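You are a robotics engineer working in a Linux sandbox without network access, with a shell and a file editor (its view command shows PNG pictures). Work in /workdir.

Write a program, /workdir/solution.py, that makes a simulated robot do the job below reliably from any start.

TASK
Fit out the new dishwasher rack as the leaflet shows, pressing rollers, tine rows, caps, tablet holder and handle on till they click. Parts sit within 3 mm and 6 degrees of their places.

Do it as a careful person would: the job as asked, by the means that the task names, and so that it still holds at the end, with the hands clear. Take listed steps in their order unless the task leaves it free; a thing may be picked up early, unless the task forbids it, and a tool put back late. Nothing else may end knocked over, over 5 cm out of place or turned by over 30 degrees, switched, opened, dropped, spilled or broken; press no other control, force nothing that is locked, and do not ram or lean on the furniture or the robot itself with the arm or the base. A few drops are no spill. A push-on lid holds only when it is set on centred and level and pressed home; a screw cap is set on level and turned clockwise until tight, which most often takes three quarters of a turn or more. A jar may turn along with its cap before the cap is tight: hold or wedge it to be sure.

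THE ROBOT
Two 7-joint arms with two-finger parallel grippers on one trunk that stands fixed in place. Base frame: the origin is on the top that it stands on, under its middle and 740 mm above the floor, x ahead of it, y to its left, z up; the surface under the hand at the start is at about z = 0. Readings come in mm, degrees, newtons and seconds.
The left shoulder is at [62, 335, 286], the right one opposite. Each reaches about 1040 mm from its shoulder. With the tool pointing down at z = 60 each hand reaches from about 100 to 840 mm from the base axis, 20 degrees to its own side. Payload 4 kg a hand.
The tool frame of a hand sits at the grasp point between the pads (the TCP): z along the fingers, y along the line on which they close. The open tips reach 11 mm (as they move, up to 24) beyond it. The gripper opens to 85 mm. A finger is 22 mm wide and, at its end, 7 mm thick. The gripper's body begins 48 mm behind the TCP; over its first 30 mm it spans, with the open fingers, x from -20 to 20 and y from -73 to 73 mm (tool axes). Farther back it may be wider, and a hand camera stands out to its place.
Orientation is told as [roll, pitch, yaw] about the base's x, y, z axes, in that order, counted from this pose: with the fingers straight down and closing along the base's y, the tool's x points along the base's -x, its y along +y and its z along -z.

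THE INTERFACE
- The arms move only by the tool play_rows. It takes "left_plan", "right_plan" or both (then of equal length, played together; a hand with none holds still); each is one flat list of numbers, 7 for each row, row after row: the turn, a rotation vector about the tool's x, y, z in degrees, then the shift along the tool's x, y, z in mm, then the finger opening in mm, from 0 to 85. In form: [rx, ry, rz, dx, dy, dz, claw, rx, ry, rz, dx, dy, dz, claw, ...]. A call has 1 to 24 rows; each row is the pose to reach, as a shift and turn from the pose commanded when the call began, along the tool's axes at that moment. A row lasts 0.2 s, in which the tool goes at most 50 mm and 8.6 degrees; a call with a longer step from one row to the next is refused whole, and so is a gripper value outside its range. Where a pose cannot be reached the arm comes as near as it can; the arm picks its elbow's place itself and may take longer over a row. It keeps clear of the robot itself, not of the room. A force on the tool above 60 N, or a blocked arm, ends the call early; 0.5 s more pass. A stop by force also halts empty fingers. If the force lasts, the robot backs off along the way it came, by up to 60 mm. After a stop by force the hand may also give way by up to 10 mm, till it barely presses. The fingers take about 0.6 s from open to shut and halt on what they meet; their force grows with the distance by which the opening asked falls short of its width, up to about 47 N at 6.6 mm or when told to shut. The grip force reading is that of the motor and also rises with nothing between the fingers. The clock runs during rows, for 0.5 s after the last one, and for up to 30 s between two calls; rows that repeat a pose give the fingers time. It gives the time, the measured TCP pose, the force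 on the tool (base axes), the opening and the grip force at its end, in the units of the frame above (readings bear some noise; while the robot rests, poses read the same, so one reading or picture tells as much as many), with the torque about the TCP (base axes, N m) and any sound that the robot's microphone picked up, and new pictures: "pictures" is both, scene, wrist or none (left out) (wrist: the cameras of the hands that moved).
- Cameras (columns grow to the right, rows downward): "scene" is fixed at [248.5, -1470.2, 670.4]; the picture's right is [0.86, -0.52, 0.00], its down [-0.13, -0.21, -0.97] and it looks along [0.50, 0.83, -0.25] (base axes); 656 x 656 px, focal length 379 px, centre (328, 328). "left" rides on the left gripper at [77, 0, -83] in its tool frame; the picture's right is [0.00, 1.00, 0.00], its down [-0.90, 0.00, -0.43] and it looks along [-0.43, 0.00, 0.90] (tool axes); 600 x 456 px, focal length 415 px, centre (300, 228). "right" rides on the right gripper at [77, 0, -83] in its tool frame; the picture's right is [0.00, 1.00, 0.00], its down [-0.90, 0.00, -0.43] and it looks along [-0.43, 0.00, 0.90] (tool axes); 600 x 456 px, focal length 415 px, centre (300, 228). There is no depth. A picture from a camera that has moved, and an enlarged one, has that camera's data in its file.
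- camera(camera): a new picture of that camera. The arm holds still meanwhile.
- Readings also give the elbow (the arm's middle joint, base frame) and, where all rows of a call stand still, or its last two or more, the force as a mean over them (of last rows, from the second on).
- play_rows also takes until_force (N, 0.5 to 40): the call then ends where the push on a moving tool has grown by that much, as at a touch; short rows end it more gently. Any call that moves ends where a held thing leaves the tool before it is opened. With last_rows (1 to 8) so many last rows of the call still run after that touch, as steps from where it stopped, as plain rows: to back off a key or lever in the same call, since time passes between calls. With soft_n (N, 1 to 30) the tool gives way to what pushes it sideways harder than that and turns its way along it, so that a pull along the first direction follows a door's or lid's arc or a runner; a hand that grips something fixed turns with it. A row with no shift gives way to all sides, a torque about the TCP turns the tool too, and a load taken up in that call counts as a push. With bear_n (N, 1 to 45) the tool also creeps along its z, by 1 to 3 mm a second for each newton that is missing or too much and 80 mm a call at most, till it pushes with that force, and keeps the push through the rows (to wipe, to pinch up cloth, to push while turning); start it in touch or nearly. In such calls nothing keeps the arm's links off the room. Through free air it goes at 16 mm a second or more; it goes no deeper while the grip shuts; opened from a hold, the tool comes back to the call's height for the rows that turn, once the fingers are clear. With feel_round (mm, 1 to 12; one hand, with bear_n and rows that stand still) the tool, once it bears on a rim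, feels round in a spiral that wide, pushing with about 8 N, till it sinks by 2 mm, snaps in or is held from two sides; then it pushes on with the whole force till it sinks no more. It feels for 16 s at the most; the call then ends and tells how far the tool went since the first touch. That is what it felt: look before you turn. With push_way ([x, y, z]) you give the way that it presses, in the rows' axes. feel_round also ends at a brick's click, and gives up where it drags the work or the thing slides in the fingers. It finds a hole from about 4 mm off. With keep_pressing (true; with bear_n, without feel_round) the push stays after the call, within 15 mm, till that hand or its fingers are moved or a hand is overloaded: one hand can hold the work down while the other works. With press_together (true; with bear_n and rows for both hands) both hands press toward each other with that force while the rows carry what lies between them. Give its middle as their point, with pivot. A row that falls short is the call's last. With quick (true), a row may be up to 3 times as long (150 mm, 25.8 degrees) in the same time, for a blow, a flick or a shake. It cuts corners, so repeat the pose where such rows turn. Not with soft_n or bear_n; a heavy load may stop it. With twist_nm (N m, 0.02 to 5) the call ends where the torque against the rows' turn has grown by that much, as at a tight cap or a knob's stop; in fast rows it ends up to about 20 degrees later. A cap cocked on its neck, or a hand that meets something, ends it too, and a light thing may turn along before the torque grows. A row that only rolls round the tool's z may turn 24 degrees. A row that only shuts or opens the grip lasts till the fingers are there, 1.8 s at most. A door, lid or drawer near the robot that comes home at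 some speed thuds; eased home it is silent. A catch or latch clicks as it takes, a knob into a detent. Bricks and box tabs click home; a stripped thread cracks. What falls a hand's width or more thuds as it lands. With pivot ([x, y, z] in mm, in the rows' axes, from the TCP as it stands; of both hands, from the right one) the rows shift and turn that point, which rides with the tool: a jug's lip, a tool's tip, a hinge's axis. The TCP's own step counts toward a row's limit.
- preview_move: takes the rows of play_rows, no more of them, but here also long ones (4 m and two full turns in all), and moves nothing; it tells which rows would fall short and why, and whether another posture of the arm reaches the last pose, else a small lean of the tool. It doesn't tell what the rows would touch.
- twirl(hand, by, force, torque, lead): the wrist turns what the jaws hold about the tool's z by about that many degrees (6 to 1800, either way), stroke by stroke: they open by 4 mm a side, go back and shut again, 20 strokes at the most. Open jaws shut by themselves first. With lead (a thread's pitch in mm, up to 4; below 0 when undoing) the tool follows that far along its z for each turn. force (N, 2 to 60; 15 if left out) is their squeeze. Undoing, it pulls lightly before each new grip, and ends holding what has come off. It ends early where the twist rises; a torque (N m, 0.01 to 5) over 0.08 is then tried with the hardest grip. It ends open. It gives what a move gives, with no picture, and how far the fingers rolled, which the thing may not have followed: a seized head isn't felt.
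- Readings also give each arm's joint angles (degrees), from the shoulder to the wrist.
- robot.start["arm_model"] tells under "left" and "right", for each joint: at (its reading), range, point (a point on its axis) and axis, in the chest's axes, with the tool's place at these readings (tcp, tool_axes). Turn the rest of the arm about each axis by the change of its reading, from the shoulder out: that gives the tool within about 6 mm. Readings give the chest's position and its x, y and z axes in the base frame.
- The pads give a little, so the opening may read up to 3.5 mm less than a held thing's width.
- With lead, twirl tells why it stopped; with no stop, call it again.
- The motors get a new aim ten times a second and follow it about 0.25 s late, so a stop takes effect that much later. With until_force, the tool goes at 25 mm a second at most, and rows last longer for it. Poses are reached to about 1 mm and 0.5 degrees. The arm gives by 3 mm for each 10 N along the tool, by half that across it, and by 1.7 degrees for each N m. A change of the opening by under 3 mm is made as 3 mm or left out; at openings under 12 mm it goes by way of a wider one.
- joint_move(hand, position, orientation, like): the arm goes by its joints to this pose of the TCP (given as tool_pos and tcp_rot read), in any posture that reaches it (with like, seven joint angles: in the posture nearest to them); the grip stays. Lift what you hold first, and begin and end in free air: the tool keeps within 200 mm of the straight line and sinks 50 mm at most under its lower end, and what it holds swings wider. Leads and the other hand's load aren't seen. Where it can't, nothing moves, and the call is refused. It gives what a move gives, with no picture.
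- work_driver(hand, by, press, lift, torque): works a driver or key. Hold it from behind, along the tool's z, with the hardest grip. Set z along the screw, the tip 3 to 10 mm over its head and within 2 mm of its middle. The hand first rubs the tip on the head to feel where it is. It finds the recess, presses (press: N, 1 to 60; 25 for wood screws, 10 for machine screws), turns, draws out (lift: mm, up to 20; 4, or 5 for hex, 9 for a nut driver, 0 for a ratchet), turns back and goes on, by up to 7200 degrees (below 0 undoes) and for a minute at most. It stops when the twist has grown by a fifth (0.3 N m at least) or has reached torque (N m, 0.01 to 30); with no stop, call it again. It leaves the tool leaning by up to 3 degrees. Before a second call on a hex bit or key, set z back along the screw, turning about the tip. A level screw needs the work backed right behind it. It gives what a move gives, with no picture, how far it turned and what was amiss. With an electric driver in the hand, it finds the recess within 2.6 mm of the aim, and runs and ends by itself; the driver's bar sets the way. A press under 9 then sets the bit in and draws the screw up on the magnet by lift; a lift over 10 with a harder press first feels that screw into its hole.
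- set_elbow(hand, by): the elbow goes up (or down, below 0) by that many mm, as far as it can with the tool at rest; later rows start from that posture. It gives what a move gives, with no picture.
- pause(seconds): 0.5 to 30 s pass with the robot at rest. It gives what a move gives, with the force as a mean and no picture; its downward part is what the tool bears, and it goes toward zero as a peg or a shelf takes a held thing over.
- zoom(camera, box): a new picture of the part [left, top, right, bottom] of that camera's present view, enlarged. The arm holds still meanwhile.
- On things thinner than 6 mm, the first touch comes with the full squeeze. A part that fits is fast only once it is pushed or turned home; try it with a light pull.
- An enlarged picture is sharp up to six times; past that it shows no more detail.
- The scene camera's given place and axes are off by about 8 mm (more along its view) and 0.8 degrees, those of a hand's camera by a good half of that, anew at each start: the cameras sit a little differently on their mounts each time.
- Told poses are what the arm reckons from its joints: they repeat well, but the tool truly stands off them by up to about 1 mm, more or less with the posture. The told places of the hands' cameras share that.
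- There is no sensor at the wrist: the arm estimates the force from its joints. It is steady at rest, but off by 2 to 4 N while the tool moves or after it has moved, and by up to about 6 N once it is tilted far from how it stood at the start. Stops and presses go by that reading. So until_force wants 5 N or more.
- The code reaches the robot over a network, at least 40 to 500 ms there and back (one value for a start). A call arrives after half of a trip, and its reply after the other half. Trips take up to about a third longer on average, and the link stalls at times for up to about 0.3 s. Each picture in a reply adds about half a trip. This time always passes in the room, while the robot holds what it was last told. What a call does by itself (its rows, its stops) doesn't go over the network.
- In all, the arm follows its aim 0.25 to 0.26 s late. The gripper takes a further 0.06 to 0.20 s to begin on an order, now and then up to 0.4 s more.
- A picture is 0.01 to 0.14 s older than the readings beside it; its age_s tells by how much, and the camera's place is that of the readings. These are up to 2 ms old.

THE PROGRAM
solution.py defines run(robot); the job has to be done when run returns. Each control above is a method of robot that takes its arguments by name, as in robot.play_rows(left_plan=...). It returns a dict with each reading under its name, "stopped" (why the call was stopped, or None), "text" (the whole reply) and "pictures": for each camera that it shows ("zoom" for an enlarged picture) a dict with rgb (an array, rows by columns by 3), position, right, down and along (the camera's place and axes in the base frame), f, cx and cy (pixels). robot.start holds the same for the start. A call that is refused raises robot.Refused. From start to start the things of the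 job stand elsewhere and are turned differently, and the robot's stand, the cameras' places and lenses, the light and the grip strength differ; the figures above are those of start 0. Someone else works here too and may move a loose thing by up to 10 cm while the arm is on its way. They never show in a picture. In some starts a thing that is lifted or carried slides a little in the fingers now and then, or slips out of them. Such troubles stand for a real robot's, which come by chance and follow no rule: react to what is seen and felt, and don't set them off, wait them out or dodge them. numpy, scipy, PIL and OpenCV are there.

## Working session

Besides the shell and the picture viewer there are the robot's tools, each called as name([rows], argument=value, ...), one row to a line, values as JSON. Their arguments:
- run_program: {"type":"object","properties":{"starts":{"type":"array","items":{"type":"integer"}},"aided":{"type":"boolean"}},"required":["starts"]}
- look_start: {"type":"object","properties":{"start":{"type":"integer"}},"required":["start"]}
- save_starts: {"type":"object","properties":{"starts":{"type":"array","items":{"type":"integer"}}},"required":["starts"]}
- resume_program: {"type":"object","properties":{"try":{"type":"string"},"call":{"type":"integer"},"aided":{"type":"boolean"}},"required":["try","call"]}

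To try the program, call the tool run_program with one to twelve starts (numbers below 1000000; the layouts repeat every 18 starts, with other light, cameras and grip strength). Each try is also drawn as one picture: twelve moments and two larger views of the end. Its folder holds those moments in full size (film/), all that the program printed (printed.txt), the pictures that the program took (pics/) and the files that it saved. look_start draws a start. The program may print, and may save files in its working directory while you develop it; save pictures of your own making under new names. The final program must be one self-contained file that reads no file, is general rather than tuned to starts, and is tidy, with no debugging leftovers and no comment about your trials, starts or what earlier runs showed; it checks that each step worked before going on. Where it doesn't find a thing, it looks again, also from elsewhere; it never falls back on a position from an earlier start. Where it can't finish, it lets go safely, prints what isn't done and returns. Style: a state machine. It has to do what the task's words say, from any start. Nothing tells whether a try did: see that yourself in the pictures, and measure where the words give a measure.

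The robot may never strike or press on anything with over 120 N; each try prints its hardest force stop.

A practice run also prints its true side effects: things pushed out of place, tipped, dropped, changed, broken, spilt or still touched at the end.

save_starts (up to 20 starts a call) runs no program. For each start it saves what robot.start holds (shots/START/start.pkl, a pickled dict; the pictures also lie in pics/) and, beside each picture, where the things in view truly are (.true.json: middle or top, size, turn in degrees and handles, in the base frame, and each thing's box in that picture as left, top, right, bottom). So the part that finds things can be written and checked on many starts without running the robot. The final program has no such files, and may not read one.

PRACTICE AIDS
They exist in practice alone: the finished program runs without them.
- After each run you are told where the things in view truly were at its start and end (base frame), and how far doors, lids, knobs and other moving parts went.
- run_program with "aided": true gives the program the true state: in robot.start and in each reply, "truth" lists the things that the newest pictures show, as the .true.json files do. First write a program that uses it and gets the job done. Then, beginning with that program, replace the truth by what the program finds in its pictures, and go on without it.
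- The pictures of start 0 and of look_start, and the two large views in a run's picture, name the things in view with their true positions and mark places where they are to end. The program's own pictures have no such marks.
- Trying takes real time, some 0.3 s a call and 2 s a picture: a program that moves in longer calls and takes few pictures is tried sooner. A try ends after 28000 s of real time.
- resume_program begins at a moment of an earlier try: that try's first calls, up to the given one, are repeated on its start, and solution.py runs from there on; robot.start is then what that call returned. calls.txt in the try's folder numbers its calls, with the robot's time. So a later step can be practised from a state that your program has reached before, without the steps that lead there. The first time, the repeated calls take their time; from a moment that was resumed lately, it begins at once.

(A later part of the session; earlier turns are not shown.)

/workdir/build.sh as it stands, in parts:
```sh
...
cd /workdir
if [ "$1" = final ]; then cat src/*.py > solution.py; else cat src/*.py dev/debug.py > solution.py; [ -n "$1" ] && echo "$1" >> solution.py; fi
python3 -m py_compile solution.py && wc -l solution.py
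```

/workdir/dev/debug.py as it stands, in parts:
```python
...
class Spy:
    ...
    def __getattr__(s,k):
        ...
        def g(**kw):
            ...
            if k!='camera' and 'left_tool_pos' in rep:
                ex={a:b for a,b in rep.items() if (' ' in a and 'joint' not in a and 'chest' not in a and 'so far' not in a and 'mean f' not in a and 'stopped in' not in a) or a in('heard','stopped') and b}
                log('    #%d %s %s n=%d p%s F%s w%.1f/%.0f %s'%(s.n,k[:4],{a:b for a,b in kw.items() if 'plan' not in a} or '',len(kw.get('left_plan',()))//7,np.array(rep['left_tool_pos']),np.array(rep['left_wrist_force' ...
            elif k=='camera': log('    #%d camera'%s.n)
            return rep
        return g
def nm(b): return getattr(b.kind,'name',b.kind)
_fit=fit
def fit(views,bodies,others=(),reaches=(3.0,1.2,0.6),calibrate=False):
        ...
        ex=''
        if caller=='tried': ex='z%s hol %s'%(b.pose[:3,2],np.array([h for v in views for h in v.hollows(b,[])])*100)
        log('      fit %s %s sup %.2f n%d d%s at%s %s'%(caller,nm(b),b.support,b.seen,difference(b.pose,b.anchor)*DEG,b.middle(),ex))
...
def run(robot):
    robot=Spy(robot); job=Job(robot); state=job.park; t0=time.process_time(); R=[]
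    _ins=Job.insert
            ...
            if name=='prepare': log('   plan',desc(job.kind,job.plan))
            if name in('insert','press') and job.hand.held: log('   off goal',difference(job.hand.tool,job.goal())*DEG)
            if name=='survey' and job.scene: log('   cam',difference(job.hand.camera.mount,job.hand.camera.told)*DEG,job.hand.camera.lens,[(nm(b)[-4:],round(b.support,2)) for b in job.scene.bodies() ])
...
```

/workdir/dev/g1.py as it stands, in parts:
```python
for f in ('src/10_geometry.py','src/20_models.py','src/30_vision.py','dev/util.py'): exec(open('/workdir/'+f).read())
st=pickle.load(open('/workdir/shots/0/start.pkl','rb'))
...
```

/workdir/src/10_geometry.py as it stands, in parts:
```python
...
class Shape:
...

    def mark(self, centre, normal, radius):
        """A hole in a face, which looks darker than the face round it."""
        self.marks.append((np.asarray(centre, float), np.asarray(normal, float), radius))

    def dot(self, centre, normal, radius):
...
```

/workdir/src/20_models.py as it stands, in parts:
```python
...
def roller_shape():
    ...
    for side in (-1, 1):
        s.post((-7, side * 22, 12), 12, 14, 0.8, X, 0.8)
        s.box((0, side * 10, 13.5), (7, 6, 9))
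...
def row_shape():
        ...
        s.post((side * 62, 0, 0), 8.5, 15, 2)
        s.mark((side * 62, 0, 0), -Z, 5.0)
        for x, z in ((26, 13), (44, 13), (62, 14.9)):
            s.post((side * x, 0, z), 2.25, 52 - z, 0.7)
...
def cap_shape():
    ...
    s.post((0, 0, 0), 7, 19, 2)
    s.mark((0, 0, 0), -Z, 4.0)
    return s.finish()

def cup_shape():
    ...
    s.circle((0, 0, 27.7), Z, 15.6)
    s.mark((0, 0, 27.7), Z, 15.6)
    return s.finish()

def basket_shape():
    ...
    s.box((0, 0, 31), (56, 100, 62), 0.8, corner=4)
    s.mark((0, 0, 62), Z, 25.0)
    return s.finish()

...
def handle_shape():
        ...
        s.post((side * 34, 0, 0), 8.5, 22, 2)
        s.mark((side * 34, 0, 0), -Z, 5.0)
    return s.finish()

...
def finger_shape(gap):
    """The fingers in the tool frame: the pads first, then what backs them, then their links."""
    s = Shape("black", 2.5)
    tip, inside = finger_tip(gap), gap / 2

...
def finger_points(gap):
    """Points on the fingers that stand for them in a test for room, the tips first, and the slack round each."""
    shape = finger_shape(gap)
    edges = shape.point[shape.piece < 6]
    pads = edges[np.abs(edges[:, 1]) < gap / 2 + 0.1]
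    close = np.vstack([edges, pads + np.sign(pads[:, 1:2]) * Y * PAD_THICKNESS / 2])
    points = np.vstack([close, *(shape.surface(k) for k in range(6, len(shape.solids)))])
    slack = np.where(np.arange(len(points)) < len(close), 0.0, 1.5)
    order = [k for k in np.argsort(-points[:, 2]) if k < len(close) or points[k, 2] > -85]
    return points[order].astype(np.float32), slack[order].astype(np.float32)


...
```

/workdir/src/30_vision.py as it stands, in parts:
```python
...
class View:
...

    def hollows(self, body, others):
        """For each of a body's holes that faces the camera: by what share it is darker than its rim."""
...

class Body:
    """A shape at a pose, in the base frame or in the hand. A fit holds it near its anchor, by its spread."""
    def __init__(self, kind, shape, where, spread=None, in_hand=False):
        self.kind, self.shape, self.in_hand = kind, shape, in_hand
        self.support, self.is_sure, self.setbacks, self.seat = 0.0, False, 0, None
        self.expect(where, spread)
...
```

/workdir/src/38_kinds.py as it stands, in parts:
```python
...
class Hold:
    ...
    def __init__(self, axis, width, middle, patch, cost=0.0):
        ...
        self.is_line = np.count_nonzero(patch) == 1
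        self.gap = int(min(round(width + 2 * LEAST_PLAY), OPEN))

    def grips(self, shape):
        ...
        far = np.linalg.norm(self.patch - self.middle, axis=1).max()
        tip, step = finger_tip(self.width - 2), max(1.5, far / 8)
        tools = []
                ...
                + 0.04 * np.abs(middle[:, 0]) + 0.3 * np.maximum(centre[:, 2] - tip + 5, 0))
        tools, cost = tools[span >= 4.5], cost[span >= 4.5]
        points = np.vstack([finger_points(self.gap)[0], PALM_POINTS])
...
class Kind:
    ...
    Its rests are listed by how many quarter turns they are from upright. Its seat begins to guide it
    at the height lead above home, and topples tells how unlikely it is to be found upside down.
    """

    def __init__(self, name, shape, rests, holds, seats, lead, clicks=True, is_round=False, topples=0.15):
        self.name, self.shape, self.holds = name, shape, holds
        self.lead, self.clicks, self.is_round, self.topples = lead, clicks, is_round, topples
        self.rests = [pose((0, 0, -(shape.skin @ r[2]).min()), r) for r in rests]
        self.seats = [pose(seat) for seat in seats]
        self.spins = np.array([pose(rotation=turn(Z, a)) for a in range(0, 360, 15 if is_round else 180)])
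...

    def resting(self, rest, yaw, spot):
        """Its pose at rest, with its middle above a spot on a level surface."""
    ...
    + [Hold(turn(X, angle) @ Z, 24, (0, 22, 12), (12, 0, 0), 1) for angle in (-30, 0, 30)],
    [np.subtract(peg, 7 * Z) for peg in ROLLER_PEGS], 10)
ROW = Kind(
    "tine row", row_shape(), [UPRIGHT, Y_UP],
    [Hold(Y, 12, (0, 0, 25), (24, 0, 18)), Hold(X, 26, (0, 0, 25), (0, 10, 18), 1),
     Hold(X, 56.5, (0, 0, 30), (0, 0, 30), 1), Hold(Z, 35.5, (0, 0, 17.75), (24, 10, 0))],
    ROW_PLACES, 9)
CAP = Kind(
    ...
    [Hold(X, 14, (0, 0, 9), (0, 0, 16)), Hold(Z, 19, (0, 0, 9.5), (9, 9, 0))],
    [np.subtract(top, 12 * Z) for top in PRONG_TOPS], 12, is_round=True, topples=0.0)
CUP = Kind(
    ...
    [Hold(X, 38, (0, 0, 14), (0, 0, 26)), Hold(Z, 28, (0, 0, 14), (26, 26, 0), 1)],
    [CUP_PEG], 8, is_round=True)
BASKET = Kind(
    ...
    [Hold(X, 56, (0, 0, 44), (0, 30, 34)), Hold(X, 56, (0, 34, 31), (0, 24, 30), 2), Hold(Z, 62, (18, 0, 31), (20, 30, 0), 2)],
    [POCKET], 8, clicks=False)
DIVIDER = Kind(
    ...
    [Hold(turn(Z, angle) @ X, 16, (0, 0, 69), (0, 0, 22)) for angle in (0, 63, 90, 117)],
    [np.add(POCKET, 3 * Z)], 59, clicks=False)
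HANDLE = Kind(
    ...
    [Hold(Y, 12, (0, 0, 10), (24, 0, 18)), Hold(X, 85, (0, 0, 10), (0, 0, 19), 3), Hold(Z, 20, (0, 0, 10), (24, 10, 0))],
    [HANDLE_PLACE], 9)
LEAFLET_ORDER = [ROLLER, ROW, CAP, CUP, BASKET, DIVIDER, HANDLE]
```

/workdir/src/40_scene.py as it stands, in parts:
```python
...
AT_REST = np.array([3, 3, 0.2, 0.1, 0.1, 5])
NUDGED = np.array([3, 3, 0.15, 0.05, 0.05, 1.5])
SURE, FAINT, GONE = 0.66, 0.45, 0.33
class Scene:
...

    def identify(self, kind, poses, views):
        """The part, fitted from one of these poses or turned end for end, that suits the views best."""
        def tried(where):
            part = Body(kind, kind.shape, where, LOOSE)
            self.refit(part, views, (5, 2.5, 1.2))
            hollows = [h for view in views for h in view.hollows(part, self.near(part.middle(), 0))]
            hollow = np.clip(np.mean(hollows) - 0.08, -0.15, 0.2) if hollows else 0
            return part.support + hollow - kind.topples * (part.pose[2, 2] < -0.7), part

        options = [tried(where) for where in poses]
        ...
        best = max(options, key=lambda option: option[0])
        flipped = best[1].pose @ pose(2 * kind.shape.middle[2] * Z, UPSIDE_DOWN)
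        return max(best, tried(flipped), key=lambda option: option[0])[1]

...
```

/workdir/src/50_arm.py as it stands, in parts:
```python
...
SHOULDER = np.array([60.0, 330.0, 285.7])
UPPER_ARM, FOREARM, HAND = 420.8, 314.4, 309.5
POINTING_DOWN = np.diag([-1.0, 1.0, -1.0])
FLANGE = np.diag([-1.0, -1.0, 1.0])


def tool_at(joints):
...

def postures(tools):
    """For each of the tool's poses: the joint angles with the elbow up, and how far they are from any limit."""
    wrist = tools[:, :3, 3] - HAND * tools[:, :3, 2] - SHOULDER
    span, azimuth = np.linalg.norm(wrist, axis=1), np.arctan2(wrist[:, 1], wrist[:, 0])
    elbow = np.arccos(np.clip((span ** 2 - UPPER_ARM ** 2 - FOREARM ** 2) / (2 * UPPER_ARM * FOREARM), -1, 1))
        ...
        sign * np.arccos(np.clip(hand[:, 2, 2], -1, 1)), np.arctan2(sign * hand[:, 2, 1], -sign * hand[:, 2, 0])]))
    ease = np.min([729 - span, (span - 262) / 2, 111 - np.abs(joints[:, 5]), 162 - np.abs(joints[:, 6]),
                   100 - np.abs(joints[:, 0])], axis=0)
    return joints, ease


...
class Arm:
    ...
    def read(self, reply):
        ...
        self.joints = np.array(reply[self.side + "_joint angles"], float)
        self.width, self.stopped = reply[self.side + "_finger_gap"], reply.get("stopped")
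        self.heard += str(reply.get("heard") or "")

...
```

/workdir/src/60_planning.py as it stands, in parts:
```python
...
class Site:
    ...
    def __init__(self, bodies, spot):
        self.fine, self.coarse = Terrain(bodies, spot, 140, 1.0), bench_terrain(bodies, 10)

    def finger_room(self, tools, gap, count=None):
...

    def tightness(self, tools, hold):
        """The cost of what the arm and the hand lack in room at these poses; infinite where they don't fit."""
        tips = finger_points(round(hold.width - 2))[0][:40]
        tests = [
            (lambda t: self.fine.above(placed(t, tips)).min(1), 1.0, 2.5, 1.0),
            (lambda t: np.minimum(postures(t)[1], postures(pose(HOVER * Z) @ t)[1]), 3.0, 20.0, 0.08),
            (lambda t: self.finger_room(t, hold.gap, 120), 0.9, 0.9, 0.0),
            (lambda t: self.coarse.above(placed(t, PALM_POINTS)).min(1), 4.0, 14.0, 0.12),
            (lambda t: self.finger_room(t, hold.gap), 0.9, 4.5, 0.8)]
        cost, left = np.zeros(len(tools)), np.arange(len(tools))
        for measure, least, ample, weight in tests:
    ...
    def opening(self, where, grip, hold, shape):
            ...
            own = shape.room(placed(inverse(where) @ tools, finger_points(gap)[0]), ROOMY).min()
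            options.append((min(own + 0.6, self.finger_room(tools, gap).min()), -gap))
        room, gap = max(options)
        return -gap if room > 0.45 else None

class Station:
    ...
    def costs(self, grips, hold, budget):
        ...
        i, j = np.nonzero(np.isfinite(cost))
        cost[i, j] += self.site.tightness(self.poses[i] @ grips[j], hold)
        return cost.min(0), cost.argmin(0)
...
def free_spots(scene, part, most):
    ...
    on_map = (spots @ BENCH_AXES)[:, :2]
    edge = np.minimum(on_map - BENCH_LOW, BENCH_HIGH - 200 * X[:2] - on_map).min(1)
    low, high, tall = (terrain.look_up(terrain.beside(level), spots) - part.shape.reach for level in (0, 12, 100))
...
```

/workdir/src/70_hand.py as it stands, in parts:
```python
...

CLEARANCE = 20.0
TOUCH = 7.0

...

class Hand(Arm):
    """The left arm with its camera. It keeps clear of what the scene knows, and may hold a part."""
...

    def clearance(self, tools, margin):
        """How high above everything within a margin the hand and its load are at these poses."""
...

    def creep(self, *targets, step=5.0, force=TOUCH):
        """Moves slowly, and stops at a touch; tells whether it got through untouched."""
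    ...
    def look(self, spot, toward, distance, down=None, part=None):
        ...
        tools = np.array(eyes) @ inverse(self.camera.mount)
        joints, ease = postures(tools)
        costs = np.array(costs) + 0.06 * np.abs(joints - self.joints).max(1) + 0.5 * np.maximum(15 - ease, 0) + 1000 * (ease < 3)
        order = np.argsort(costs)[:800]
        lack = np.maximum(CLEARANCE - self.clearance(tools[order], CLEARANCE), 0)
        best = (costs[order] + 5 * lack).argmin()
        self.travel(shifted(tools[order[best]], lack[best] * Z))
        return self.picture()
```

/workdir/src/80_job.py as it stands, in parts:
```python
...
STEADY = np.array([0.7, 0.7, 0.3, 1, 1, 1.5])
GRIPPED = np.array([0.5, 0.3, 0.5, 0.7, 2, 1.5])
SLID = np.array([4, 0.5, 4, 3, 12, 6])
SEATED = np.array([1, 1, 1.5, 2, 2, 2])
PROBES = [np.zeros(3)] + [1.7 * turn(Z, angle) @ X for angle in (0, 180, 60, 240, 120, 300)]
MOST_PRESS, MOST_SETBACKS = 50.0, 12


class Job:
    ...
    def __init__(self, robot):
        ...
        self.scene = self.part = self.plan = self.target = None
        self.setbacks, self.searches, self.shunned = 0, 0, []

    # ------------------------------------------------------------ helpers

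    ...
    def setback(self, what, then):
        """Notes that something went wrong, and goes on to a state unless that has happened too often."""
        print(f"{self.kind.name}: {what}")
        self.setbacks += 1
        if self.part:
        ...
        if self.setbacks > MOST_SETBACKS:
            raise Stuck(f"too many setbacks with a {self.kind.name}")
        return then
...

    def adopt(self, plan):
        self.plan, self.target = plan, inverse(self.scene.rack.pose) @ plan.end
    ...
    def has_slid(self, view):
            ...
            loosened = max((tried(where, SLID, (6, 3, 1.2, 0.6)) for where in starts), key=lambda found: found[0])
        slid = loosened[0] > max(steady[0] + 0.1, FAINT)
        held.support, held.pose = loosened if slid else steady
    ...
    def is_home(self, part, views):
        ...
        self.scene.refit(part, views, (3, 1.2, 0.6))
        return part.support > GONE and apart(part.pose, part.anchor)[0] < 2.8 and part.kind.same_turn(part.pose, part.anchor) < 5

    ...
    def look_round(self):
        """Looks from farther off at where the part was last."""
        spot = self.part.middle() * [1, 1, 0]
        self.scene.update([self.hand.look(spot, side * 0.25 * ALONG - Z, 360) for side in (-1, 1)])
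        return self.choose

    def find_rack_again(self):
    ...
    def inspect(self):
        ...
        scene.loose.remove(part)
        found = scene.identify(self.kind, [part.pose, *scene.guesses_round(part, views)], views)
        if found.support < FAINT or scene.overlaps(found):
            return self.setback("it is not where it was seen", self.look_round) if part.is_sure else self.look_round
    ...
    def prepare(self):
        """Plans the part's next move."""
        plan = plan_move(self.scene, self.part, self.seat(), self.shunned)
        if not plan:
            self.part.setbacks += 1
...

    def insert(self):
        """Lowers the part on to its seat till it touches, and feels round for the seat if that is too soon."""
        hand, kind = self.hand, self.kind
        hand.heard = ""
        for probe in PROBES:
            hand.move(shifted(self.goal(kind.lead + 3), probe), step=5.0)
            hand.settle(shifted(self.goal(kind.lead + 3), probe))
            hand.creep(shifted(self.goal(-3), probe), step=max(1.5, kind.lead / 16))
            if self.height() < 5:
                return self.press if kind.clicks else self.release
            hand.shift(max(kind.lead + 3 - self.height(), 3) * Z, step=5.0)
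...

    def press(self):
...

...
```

```bash
cd /workdir && cat > /tmp/e.py <<'EOF'
exec(open('dev/sub.py').read())
# ---- geometry: marks
sub('10','''    def mark(self, centre, normal, radius):
        """A hole in a face, which looks darker than the face round it."""
        self.marks.append((np.asarray(centre, float), np.asarray(normal, float), radius))
''','''    def mark(self, centre, normal, radius, is_hole):
        """A patch that tells one end of the thing from the other: a hole looks uneven, a closed face does not."""
        self.marks.append((np.asarray(centre, float), np.asarray(normal, float), radius, is_hole))
''')
# ---- models
sub('20',"s.post((-7, side * 22, 12), 12, 14, 0.8, X, 0.8)","s.post((-7, side * 22, 12), 12, 14, 0.8, X, 0.8)")
sub('20',"        s.mark((side * 62, 0, 0), -Z, 5.0)\n","")
sub('20',"    s.mark((0, 0, 0), -Z, 4.0)\n","    s.mark((0, 0, 0), -Z, 3.9, True)\n    s.mark((0, 0, 19), Z, 3.9, False)\n")
sub('20',"    s.mark((0, 0, 27.7), Z, 15.6)\n","""    for out in (X, Y, -X, -Y):
        s.mark(14.5 * out + 27.7 * Z, Z, 3.2, True)
        s.mark(14.5 * out, -Z, 3.2, False)
""")
sub('20',"    s.mark((0, 0, 62), Z, 25.0)\n","    s.mark((0, 0, 62), Z, 26.5, True)\n    s.mark((0, 0, 0), -Z, 26.5, False)\n")
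sub('20',"        s.mark((side * 34, 0, 0), -Z, 5.0)\n","        s.mark((side * 34, 0, 0), -Z, 5.0, True)\n        s.mark((side * 34, 0, 22), Z, 5.0, False)\n")
sub('20','''    s = Shape("black", 2.5)
    tip, inside''','''    s = Shape("black", 2.0)
    tip, inside''')
sub('20','''    shape = finger_shape(gap)
    edges = shape.point[shape.piece < 6]
    pads = edges[np.abs(edges[:, 1]) < gap / 2 + 0.1]
    close = np.vstack([edges, pads + np.sign(pads[:, 1:2]) * Y * PAD_THICKNESS / 2])
    points = np.vstack([close, *(shape.surface(k) for k in range(6, len(shape.solids)))])
    slack = np.where(np.arange(len(points)) < len(close), 0.0, 1.5)
    order = [k for k in np.argsort(-points[:, 2]) if k < len(close) or points[k, 2] > -85]
    return points[order].astype(np.float32), slack[order].astype(np.float32)
''','''    shape = finger_shape(gap)
    slack = np.where(np.arange(len(shape.skin)) < sum(len(shape.surface(k)) for k in range(6)), 0.0, 1.5)
    order = [k for k in np.argsort(-shape.skin[:, 2]) if shape.skin[k, 2] > -85]
    return shape.skin[order].astype(np.float32), slack[order].astype(np.float32)


def finger_corners(gap, pieces=None):
    return finger_shape(gap).corners[:pieces, ::4].reshape(-1, 3).astype(np.float32)
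''')
# ---- vision
s=open('src/30_vision.py').read()
a=s.index('    def hollows(self'); b=s.index('class Body:')
s=s[:a]+'''    def unevenness(self, body, mark, others):
        """How uneven the light is within a mark on a body, or None if the view does not show the mark."""
        centre, normal, radius, _ = mark
        place, ticks = self.place(body), np.linspace(-1, 1, 13)
        grid = np.array([(a, b, 1) for a in ticks for b in ticks if a * a + b * b < 1.1])
        points = apply(place, centre + radius * grid[:, :2] @ frame_along(normal)[:, :2].T)
        pixels = self.project(points)[0]
        clear = self.inside(pixels) & ~self.hidden(points, [*others, *self.foreground])
        if clear.mean() < 0.7 or unit(self.eye()[:3, 3] - apply(place, centre)) @ place[:3, :3] @ normal < 0.3:
            return None
        light = self.colours(pixels[None, clear]).sum(-1)[0]
        return (light - grid[clear] @ np.linalg.lstsq(grid[clear], light, rcond=None)[0]).std() / (light.mean() + 30)


def right_way_round(body, views, others):
    """Above zero as far as the views show holes where a body has them, and closed faces where it has those."""
    found = {True: [], False: []}
    for view, mark in itertools.product(views, body.shape.marks):
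        value = view.unevenness(body, mark, others)
        found[mark[3]] += [] if value is None else [value]
    holes, faces = (np.mean(found[is_hole] or [0.08]) for is_hole in (True, False))
    return float(np.clip(holes - faces, -0.2, 0.2))


'''+s[b:]
s=s.replace("self.support, self.is_sure, self.setbacks, self.seat = 0.0, False, 0, None","self.support, self.is_sure, self.setbacks, self.seat, self.is_turned = 0.0, False, 0, None, False")
open('src/30_vision.py','w').write(s)
# ---- kinds
sub('38',"        self.gap = int(min(round(width + 2 * LEAST_PLAY), OPEN))\n","        self.gap, self.shut = int(min(round(width + 2 * LEAST_PLAY), OPEN)), round(width - 2)\n")
sub('38',"tip, step = finger_tip(self.width - 2)","tip, step = finger_tip(self.shut)")
sub('38',"tools, cost = tools[span >= 4.5], cost[span >= 4.5]","tools, cost = tools[span >= 5.5], cost[span >= 5.5]")
sub('38','''    at the height lead above home, and topples tells how unlikely it is to be found upside down.
    """

    def __init__(self, name, shape, rests, holds, seats, lead, clicks=True, is_round=False, topples=0.15):
        self.name, self.shape, self.holds = name, shape, holds
        self.lead, self.clicks, self.is_round, self.topples = lead, clicks, is_round, topples
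''','''    at the height lead above home, and topples tells how unlikely it is to be found upside down.
    One that clicks has a crown: the height at which the fingertips can press on it, and their gap for that.
    """

    def __init__(self, name, shape, rests, holds, seats, lead, crown=None, is_round=False, topples=0.15):
        self.name, self.shape, self.holds = name, shape, holds
        self.lead, self.crown, self.is_round, self.topples = lead, crown, is_round, topples
''')
sub('38','''    def resting(self, rest''','''    def is_at(self, where, seat):
        return norm(apply(where, self.shape.middle) - apply(seat, self.shape.middle)) < 2.9 and self.same_turn(where, seat) < 5.5

    def end_for_end(self, where):
        return where @ pose(2 * self.shape.middle[2] * Z, UPSIDE_DOWN)

    def resting(self, rest''')
sub('38',"for peg in ROLLER_PEGS], 10)","for peg in ROLLER_PEGS], 10, (33, 0))")
sub('38','''    [Hold(Y, 12, (0, 0, 25), (24, 0, 18)), Hold(X, 26, (0, 0, 25), (0, 10, 18), 1),
     Hold(X, 56.5, (0, 0, 30), (0, 0, 30), 1), Hold(Z, 35.5, (0, 0, 17.75), (24, 10, 0))],
    ROW_PLACES, 9)''','''    [Hold(Y, 12, (0, 0, 25), (24, 0, 18)), Hold(X, 56.5, (0, 0, 30), (0, 0, 30), 4),
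     Hold(Z, 35.5, (0, 0, 17.75), (24, 10, 0))],
    ROW_PLACES, 9, (35.5, 0))''')
sub('38',"[np.subtract(top, 12 * Z) for top in PRONG_TOPS], 12, is_round","[np.subtract(top, 11 * Z) for top in PRONG_TOPS], 11, (19, 0), is_round")
sub('38',"[CUP_PEG], 8, is_round=True)","[CUP_PEG], 8, (27.7, 26), is_round=True)")
sub('38',"[POCKET], 8, clicks=False)","[POCKET], 8)")
sub('38',"59, clicks=False)","59)")
sub('38',"[HANDLE_PLACE], 9)","[HANDLE_PLACE], 9, (20, 0))")
# ---- scene
sub('40',"NUDGED = np.array([3, 3, 0.15, 0.05, 0.05, 1.5])","NUDGED = np.array([3, 3, 0.5, 0.15, 0.15, 1.5])")
sub('40','''    def identify(self, kind, poses, views):
        """The part, fitted from one of these poses or turned end for end, that suits the views best."""
''','''    def identify(self, kind, poses, views, hint=np.zeros(3)):
        """The part, fitted from one of these poses or turned end for end, that suits the views best.

        The hint is the direction in which its top is thought to point.
        """
''')
sub('40','''            hollows = [h for view in views for h in view.hollows(part, self.near(part.middle(), 0))]
            hollow = np.clip(np.mean(hollows) - 0.08, -0.15, 0.2) if hollows else 0
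            return part.support + hollow - kind.topples * (part.pose[2, 2] < -0.7), part
''','''            likely = 0.1 * hint @ part.pose[:3, 2] if hint.any() else -kind.topples * (part.pose[2, 2] < -0.7)
            return part.support + likely + right_way_round(part, views, self.near(part.middle(), 0)), part
''')
sub('40','''        flipped = best[1].pose @ pose(2 * kind.shape.middle[2] * Z, UPSIDE_DOWN)
        return max(best, tried(flipped), key=lambda option: option[0])[1]''','''        return max(best, tried(kind.end_for_end(best[1].pose)), key=lambda option: option[0])[1]''')
# ---- arm
sub('50','''UPPER_ARM, FOREARM, HAND = 420.8, 314.4, 309.5
''','''UPPER_ARM, FOREARM, HAND, REACH = 420.8, 314.4, 309.5, 726.0
''')
sub('50','''def postures(tools):
    """For each of the tool's poses: the joint angles with the elbow up, and how far they are from any limit."""
    wrist = tools[:, :3, 3] - HAND * tools[:, :3, 2] - SHOULDER
''','''def wrist_at(tools):
    """Where the wrist is at the tool's poses, from the shoulder."""
    return tools[..., :3, 3] - HAND * tools[..., :3, 2] - SHOULDER


def within_reach(tool):
    """The pose, drawn level toward the shoulder as far as the arm needs that."""
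    wrist = wrist_at(tool)
    most = math.sqrt(max(REACH ** 2 - wrist[2] ** 2, 0))
    return shifted(tool, wrist * [1, 1, 0] * min(most / max(norm(wrist[:2]), 1) - 1, 0))


def postures(tools, bodies=()):
    """For each of the tool's poses: the joint angles with the elbow up, and the arm's ease.

    That is how far the joints are from any limit, and the links from the leaflet if it is among the bodies.
    """
    wrist = wrist_at(tools)
''')
sub('50','''    ease = np.min([729 - span, (span - 262) / 2, 111 - np.abs(joints[:, 5]), 162 - np.abs(joints[:, 6]),
                   100 - np.abs(joints[:, 0])], axis=0)
    return joints, ease
''','''    ease = [REACH + 3 - span, (span - 262) / 2, 111 - np.abs(joints[:, 5]), 162 - np.abs(joints[:, 6]), 100 - np.abs(joints[:, 0])]
    middle = wrist - FOREARM * fore[:, :, 2]
    for leaflet in (body for body in bodies if body.shape is LEAFLET):
        ease += [leaflet.distance(SHOULDER + share * middle) - 72 for share in np.linspace(0.15, 1, 9)]
        ease += [leaflet.distance(SHOULDER + middle + share * (wrist - middle)) - 66 for share in np.linspace(0.2, 1, 5)]
    return joints, np.min(ease, axis=0)
''')
sub('50','''        self.width, self.stopped = reply[self.side + "_finger_gap"], reply.get("stopped")
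''','''        self.width, self.squeeze = reply[self.side + "_finger_gap"], reply[self.side + "_grip_force"]
        self.stopped = reply.get("stopped")
''')
s=open('src/50_arm.py').read()
s+='''
    def feel(self):
        """Bears down lightly and feels round till what the hand holds sinks in."""
        self.play([self.tool] * 2, bear_n=12.0, feel_round=4.0, push_way=(-self.tool[2, :3]).tolist())

    def press(self, most):
        """Presses down a little harder each time, till there is a click or the force is used up, and lets up."""
        give, lowest = 0.15 * (Z + self.tool[2, 2] * self.tool[:3, 2]), self.tool[2, 3] - 4.5
        for _ in range(16):
            if CLICK not in self.heard and self.force[2] < most and self.tool[2, 3] > lowest:
                self.shift(-5 * give)
        self.shift(max(self.force[2] - 3, 0) * 1.2 * give)
'''
s=s.replace("FLANGE = np.diag([-1.0, -1.0, 1.0])\n","FLANGE = np.diag([-1.0, -1.0, 1.0])\nCLICK = \"snap\"\n")
open('src/50_arm.py','w').write(s)
# ---- planning
sub('60','''        self.fine, self.coarse = Terrain(bodies, spot, 140, 1.0), bench_terrain(bodies, 10)
''','''        self.bodies, self.fine, self.coarse = bodies, Terrain(bodies, spot, 140, 1.0), bench_terrain(bodies, 10)

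    def tip_height(self, tools, gap):
        return self.fine.above(placed(tools, finger_corners(gap, 4))).min(1)
''')
sub('60','''    def tightness(self, tools, hold):
        """The cost of what the arm and the hand lack in room at these poses; infinite where they don't fit."""
        tips = finger_points(round(hold.width - 2))[0][:40]
        tests = [
            (lambda t: self.fine.above(placed(t, tips)).min(1), 1.0, 2.5, 1.0),
            (lambda t: np.minimum(postures(t)[1], postures(pose(HOVER * Z) @ t)[1]), 3.0, 20.0, 0.08),
            (lambda t: self.finger_room(t, hold.gap, 120), 0.9, 0.9, 0.0),
            (lambda t: self.coarse.above(placed(t, PALM_POINTS)).min(1), 4.0, 14.0, 0.12),
            (lambda t: self.finger_room(t, hold.gap), 0.9, 4.5, 0.8)]
''','''    def tightness(self, tools, shut, gap):
        """The cost of what the arm and the hand lack in room at these poses; infinite where they don't fit."""
        tests = [
            (lambda t: np.minimum(self.tip_height(t, shut), self.tip_height(t, gap)), 1.0, 2.5, 1.0),
            (lambda t: self.finger_room(t, gap, 150), 0.9, 0.9, 0.0),
            (lambda t: np.minimum(postures(t, self.bodies)[1], postures(pose(HOVER * Z) @ t)[1]), 3.0, 20.0, 0.08),
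            (lambda t: self.coarse.above(placed(t, PALM_POINTS)).min(1), 4.0, 14.0, 0.12),
            (lambda t: self.finger_room(t, gap), 0.9, 4.5, 0.8)]
''')
sub('60','''            options.append((min(own + 0.6, self.finger_room(tools, gap).min()), -gap))
''','''            if self.tip_height(tool[None], gap)[0] > 0.9:
                options.append((min(own + 0.6, self.finger_room(tools, gap).min()), -gap))
''')
sub('60',"        room, gap = max(options)\n","        room, gap = max(options, default=(0, 0))\n")
sub('60',"self.site.tightness(self.poses[i] @ grips[j], hold)","self.site.tightness(self.poses[i] @ grips[j], hold.shut, hold.gap)")
sub('60',"BENCH_HIGH - 200 * X[:2] - on_map","BENCH_HIGH - 210 - on_map")
s=open('src/60_planning.py').read()
s+='''

def plan_tamp(scene, part, joints):
    """The tool's pose at which the fingertips rest on the crown of a part on its seat."""
    height, gap = part.kind.crown
    crown = apply(part.pose, height * Z)
    leans = [np.eye(3)] + [turn(turn(Z, a) @ X, tilt) for tilt in (8, 16) for a in range(0, 360, 45)]
    turns = [lean @ part.pose[:3, :3] @ turn(Z, yaw) @ POINTING_DOWN for lean in leans for yaw in range(0, 360, 30)]
    tools = np.array([pose(crown - finger_tip(gap) * axes[:, 2], axes) for axes in turns])
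    cost = Site([*scene.bodies([part]), part], crown).tightness(pose(9 * Z) @ tools, gap, gap)
    cost = np.minimum(cost, 99) + 40 * (1 + tools[:, 2, 2]) + 0.005 * np.abs(postures(tools)[0] - joints).max(1)
    return tools[cost.argmin()]
'''
open('src/60_planning.py','w').write(s)
# ---- hand
s=open('src/70_hand.py').read()
s=s.replace("CLEARANCE = 20.0\n","CLEARANCE, HEADROOM = 20.0, 102.0\n")
s=s.replace('''class Hand(Arm):''','''class Blocked(Exception):
    """The hand or the arm has met something on its way."""


class Hand(Arm):''')
a=s.index('    def clearance(self'); b=s.index('    def creep(self')
s=s[:a]+'''    def lack(self, tools, least=0.0):
        """How much higher the hand and its load have to be, at each pose, to clear what is known and a least height."""
        points = [PALM_POINTS[::2], finger_corners(round(self.width))]
        if self.held:
            points.append(apply(self.held.pose, self.held.shape.corners[:, ::2]).reshape(-1, 3))
        points = placed(tools, np.vstack(points).astype(np.float32))
        room = bench_terrain(self.scene.bodies(), CLEARANCE).above(points) if self.scene else points[..., 2] - LEAFLET_SIZE[1]
        return np.maximum(np.maximum(CLEARANCE - room, least - points[..., 2]).max(1), 0)

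    def above(self, tool, least=0.0):
        """The pose straight above a pose, by at least so much, at which the hand is clear of things."""
        return within_reach(shifted(tool, max(least, self.lack(tool[None])[0]) * Z))

    def travel(self, target):
        """Goes to above a pose as the joints would, higher than any part can stand, and gently down from there."""
        start, end = self.joints, postures(target[None])[0][0]
        between = [tool_at(start + (end - start) * share) for share in spaced(0, 1, 1.5 / max(np.abs(end - start).max(), 1.5))]
        tools = np.array([self.tool, *between, target])
        lifts = maximum_filter1d(self.lack(tools, HEADROOM), 5)
        tools = [within_reach(shifted(tool, lift * Z)) for tool, lift in zip(tools, lifts)]
        path = [self.tool]
        for tool, following in itertools.pairwise(tools):
            distance, angle = apart(following, path[-1])
            if distance > 42 or angle > 7.5 or abs(following[2, 3] - tool[2, 3]) > 12 or tool[2, 3] - path[-1][2, 3] > 12:
                path.append(tool)
        if not self.move(*path[1:], tools[-1]):
            self.swing(tools[-1], end)
        if apart(self.tool, target)[0] > 3 and not self.creep(target):
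            raise Blocked

    def swing(self, target, joints):
        """Reaches a pose by a joint move high above the bench, when rows have fallen short of it."""
        if self.stopped:
            raise Blocked
        self.move(self.above(self.tool, 60))
        high = self.above(target, 60)
        angles = Rotation.from_matrix(high[:3, :3] @ POINTING_DOWN).as_euler("xyz", degrees=True)
        try:
            self.read(self.robot.joint_move(
                hand="left", position=high[:3, 3].tolist(), orientation=angles.tolist(), like=joints.tolist()))
        except self.robot.Refused:
            raise Blocked from None

'''+s[b:]
s=s.replace("joints, ease = postures(tools)\n","joints, ease = postures(tools, self.scene.tall if self.scene else ())\n")
s=s.replace('''        lack = np.maximum(CLEARANCE - self.clearance(tools[order], CLEARANCE), 0)
        best = (costs[order] + 5 * lack).argmin()
''','''        lack = self.lack(tools[order])
        best = (costs[order] + 5 * lack + 0.12 * self.lack(tools[order], HEADROOM)).argmin()
''')
open('src/70_hand.py','w').write(s)
# ---- job
s=open('src/80_job.py').read()
def rep(a,b):
    global s
    assert s.count(a)==1,(a,s.count(a)); s=s.replace(a,b)
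rep("GRIPPED = np.array([0.5, 0.3, 0.5, 0.7, 2, 1.5])","GRIPPED = np.array([0.8, 0.4, 0.8, 0.7, 2, 1.5])")
rep('''PROBES = [np.zeros(3)] + [1.7 * turn(Z, angle) @ X for angle in (0, 180, 60, 240, 120, 300)]
MOST_PRESS, MOST_SETBACKS = 50.0, 12
''','''NEARLY_HOME, MOST_PRESS, MOST_SETBACKS = 4.0, 50.0, 20
''')
rep("self.setbacks, self.searches, self.shunned = 0, 0, []\n\n    # ---","self.setbacks, self.searches, self.checks, self.shunned = 0, 0, 0, []\n\n    # ---")
rep('''        print(f"{self.kind.name}: {what}")
''','''        print(f"{self.kind.name}: {what}" if self.open_seats else what)
''')
rep('''Stuck(f"too many setbacks with a {self.kind.name}")''','''Stuck("too many setbacks")''')
rep("slid = loosened[0] > max(steady[0] + 0.1, FAINT)","slid = loosened[0] > max(steady[0] + 0.1, FAINT if steady[0] < GONE else SURE)")
rep("return part.support > GONE and apart(part.pose, part.anchor)[0] < 2.8 and part.kind.same_turn(part.pose, part.anchor) < 5",
    "return part.support > GONE and part.kind.is_at(part.pose, part.anchor)")
rep('''    def adopt(self, plan):''','''    def look_about(self, spot):
        """Brings the scene up to date round a spot."""
        self.scene.update([self.hand.look(spot * [1, 1, 0], side * 0.25 * ALONG - Z, 360) for side in (-1, 1)])

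    def adopt(self, plan):''')
rep('''        spot = self.part.middle() * [1, 1, 0]
        self.scene.update([self.hand.look(spot, side * 0.25 * ALONG - Z, 360) for side in (-1, 1)])
        return self.choose
''','''        self.look_about(self.part.middle())
        return self.choose

    def back_off(self):
        """Rises from whatever the hand has met, and looks at what is there."""
        hand, spot = self.hand, self.hand.tool[:3, 3]
        hand.move(hand.above(hand.tool, 30), step=10.0)
        then = self.setback("the way was blocked", self.replan if hand.held else self.choose if self.scene else self.survey)
        if self.scene:
            self.look_about(spot)
        return then
''')
rep('''        found = scene.identify(self.kind, [part.pose, *scene.guesses_round(part, views)], views)
''','''        found = scene.identify(self.kind, [part.pose, *scene.guesses_round(part, views)], views, part.is_turned * part.pose[:3, 2])
''')
rep('''        plan = plan_move(self.scene, self.part, self.seat(), self.shunned)
''','''        if self.kind.is_at(self.part.pose, self.seat()):
            self.scene.loose.remove(self.part)
            self.hand.heard, self.target = "", self.open_seats[0][1]
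            return self.tamp if self.kind.crown else self.verify
        plan = plan_move(self.scene, self.part, self.seat(), self.shunned)
''')
a=s.index('    def insert(self):'); b=s.index('        print(f"fitted a')
s=s[:a]+'''    def insert(self):
        """Lowers the part on to its seat till it touches, and feels round for the seat if that is too soon."""
        hand, kind = self.hand, self.kind
        hand.heard = ""
        hand.move(self.goal(kind.lead + 3), step=5.0)
        hand.settle(self.goal(kind.lead + 3))
        for _ in range(3):
            hand.creep(shifted(hand.tool, -(self.height() + 3) * Z), step=max(1.5, kind.lead / 16))
            if self.height() > NEARLY_HOME:
                hand.feel()
            if self.height() < NEARLY_HOME:
                return self.press
        if kind.shape.marks and self.height() > kind.lead - 2:
            hand.held.expect(kind.end_for_end(hand.held.pose), GRIPPED)
            self.part.is_turned = True
        hand.move(hand.above(hand.tool, 20), step=10.0)
        return self.setback("it did not go on its seat", self.put_aside)

    def press(self):
        """Presses the part home as hard as the grip can bear, if it is one that clicks, and lets go."""
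        hand = self.hand
        hand.press(0.62 * hand.squeeze if self.kind.crown else -math.inf)
        self.withdraw(self.plan.end_gap)
        return self.tamp if self.kind.crown and CLICK not in hand.heard else self.verify

    def tamp(self):
        """Presses the part home from above with the fingertips."""
        hand, gap = self.hand, self.kind.crown[1]
        self.part.pose = self.scene.rack.pose @ self.target
        tool = plan_tamp(self.scene, self.part, hand.joints)
        hand.grip(gap)
        hand.travel(hand.above(tool, 20))
        hand.creep(shifted(tool, 10 * Z))
        hand.creep(shifted(tool, -3 * Z), step=1.5)
        hand.press(MOST_PRESS)
        self.withdraw(gap)
        return self.verify

    def verify(self):
        """Takes the part as fitted if it has clicked, and else if it is seen to sit on its seat."""
        scene, part = self.scene, self.part
        part.seat, part.pose = self.target, scene.rack.pose @ self.target
        if CLICK not in self.hand.heard:
            views = self.close_views(part)[1]
            scene.follow_rack(views, (2, 0.6), [part])
            if not self.is_home(part, views):
                scene.loose.append(part)
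                self.shunned.append(self.plan.grip)
                return self.setback("it is not home", self.inspect)
'''+s[b:]
rep('''        scene = self.scene
        views = [self.hand.look(scene.rack''','''        scene, self.part, self.checks = self.scene, None, self.checks + 1
        views = [self.hand.look(scene.rack''')
rep("return self.choose if self.open_seats else self.finish","return self.choose if self.open_seats and self.checks < 3 else self.finish")
rep('''        except Slipped:
            return self.finish if state == self.give_up else self.lose
''','''        except Slipped:
            return self.finish if state == self.give_up else self.lose
        except Blocked:
            return self.finish if state == self.give_up else self.back_off
''')
open('src/80_job.py','w').write(s)
# ---- debug
sub('dev/debug.py',"np.array([h for v in views for h in v.hollows(b,[])])*100","np.array([(1 if m[3] else -1)*h*100 for v in views for m in b.shape.marks for h in [v.unevenness(b,m,[])] if h is not None])")
sub('dev/debug.py',"rep['left_grip_force'],ex or ''))","rep['left_grip_force'],ex or ''))\n                j=np.array(rep['left_joint angles']); s.j=j\n                if JOB and JOB[0].scene:\n                    el=np.array(rep['left_elbow']); d=JOB[0].scene.tall[-1].distance(SHOULDER+np.linspace(.1,1,20)[:,None]*(el-SHOULDER)).min()\n                    if d<85 or abs(j[2])>25 and j[1]>30: log('      LINK %.0f j%s'%(d,j))")
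sub('dev/debug.py',"job=Job(robot); state","job=Job(robot); JOB.append(job); state")
sub('dev/debug.py',"SEEN=[]\n","SEEN=[]; JOB=[]\n")
sub('dev/debug.py',"'stopped in' not in a) or","'stopped in' not in a and 'allow' not in a) or")
sub('dev/debug.py',"if name in('insert','press') and","if name in('insert',) and")
EOF
python3 /tmp/e.py && ./build.sh STOP=0 && (time python3 dev/p1.py 0 2)
```

```text
2122 solution.py
start 0
   er clip 10s S0.3 h1 14d/0>14d/0 g76,76 | S5.6 h2 15d/0>15d/0 g33,33 | S2.4 h1 22u/0>22u/0 g76,76 | r1:20.4 h3 45u/0>45u/0 g32,34 r0:10.3 h1 30d/0>59u/0 g76,76 S0.3 h1 14d/0>15d/0 g76,76 
   ine row 6s S0.0 h0 0d/0>0u/0 g20,20 | S0.0 h0 0u/0>0u/0 g20,20 | S0.0 h0 0u/0>0d/0 g20,20 | r1:15.5 h2 0d/0>0d/0 g44,44 S10.3 h1 52u/0>37d/0 g62,62 
   ong cap 18s r1:15.9 h1 30d/0>0u/0 g23,27 S5.5 h0 59u/0>29d/0 g22,22 | r1:11.1 h0 0d/0>0d/0 g22,22 S5.5 h0 59u/0>30d/0 g22,22 | r1:14.0 h1 14u/0>0u/0 g33,27 S5.5 h0 59u/0>30d/0 g22,22 | r1:13.4 h1 22u/0>7u/0 g25,27 S5.5 h0 59u/0>30d/0 g22,22 | S6.5 h0 29d/0>59u/0 g22,22 | S7.0 h0 29d/0>59u/0 g22,22 
    holder 1s S0.6 h0 14u/0>14u/0 g46,46 
    holder 1s S0.0 h0 0d/0>0d/0 g64,64 
   divider 4s S0.1 h3 7u/0>7u/0 g24,24 
   handle 3s r1:16.2 h2 22d/0>22d/0 g24,28 S6.8 h1 59u/0>29d/0 g85,85 
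start 2
   er clip 6s S0.3 h1 15d/0>14d/0 g76,76 | S6.6 h2 14d/0>15d/0 g33,33 | S1.5 h1 22u/0>22u/0 g76,76 | r1:21.9 h3 44u/0>45u/0 g34,34 r0:10.2 h1 30d/0>59u/0 g76,76 S0.3 h1 7d/0>7d/0 g76,76 
   ine row 1s S0.0 h0 0d/0>0u/0 g20,20 | S0.0 h0 0u/0>0u/0 g20,20 | S0.0 h0 0u/0>0u/0 g20,20 | S5.7 h1 14d/0>15d/0 g64,64 
   ong cap 19s S0.1 h0 7d/0>7d/0 g22,22 | r1:13.5 h1 22d/0>7d/0 g27,27 S5.5 h0 59u/0>30d/0 g22,22 | r1:12.1 h1 14d/0>0u/0 g27,27 S5.4 h0 59u/0>30d/0 g22,22 | r1:10.0 h0 0u/0>0d/0 g22,22 S4.7 h0 59u/0>30d/0 g22,22 | r1:12.7 h1 22d/0>7d/0 g35,27 S4.7 h0 59u/0>30d/0 g22,22 | r1:13.6 h1 22u/0>7d/0 g35,27 S5.5 h0 59u/0>30d/0 g22,22 
    holder 0s S0.8 h0 14u/0>14u/0 g46,46 
    holder 0s S0.0 h0 0u/0>0u/0 g64,64 
   divider 0s S0.1 h1 7u/0>7u/0 g24,24 
   handle 0s S1.1 h0 22d/0>22d/0 g20,20 
real	1m9.699s
user	1m17.562s
sys	0m2.552s
```

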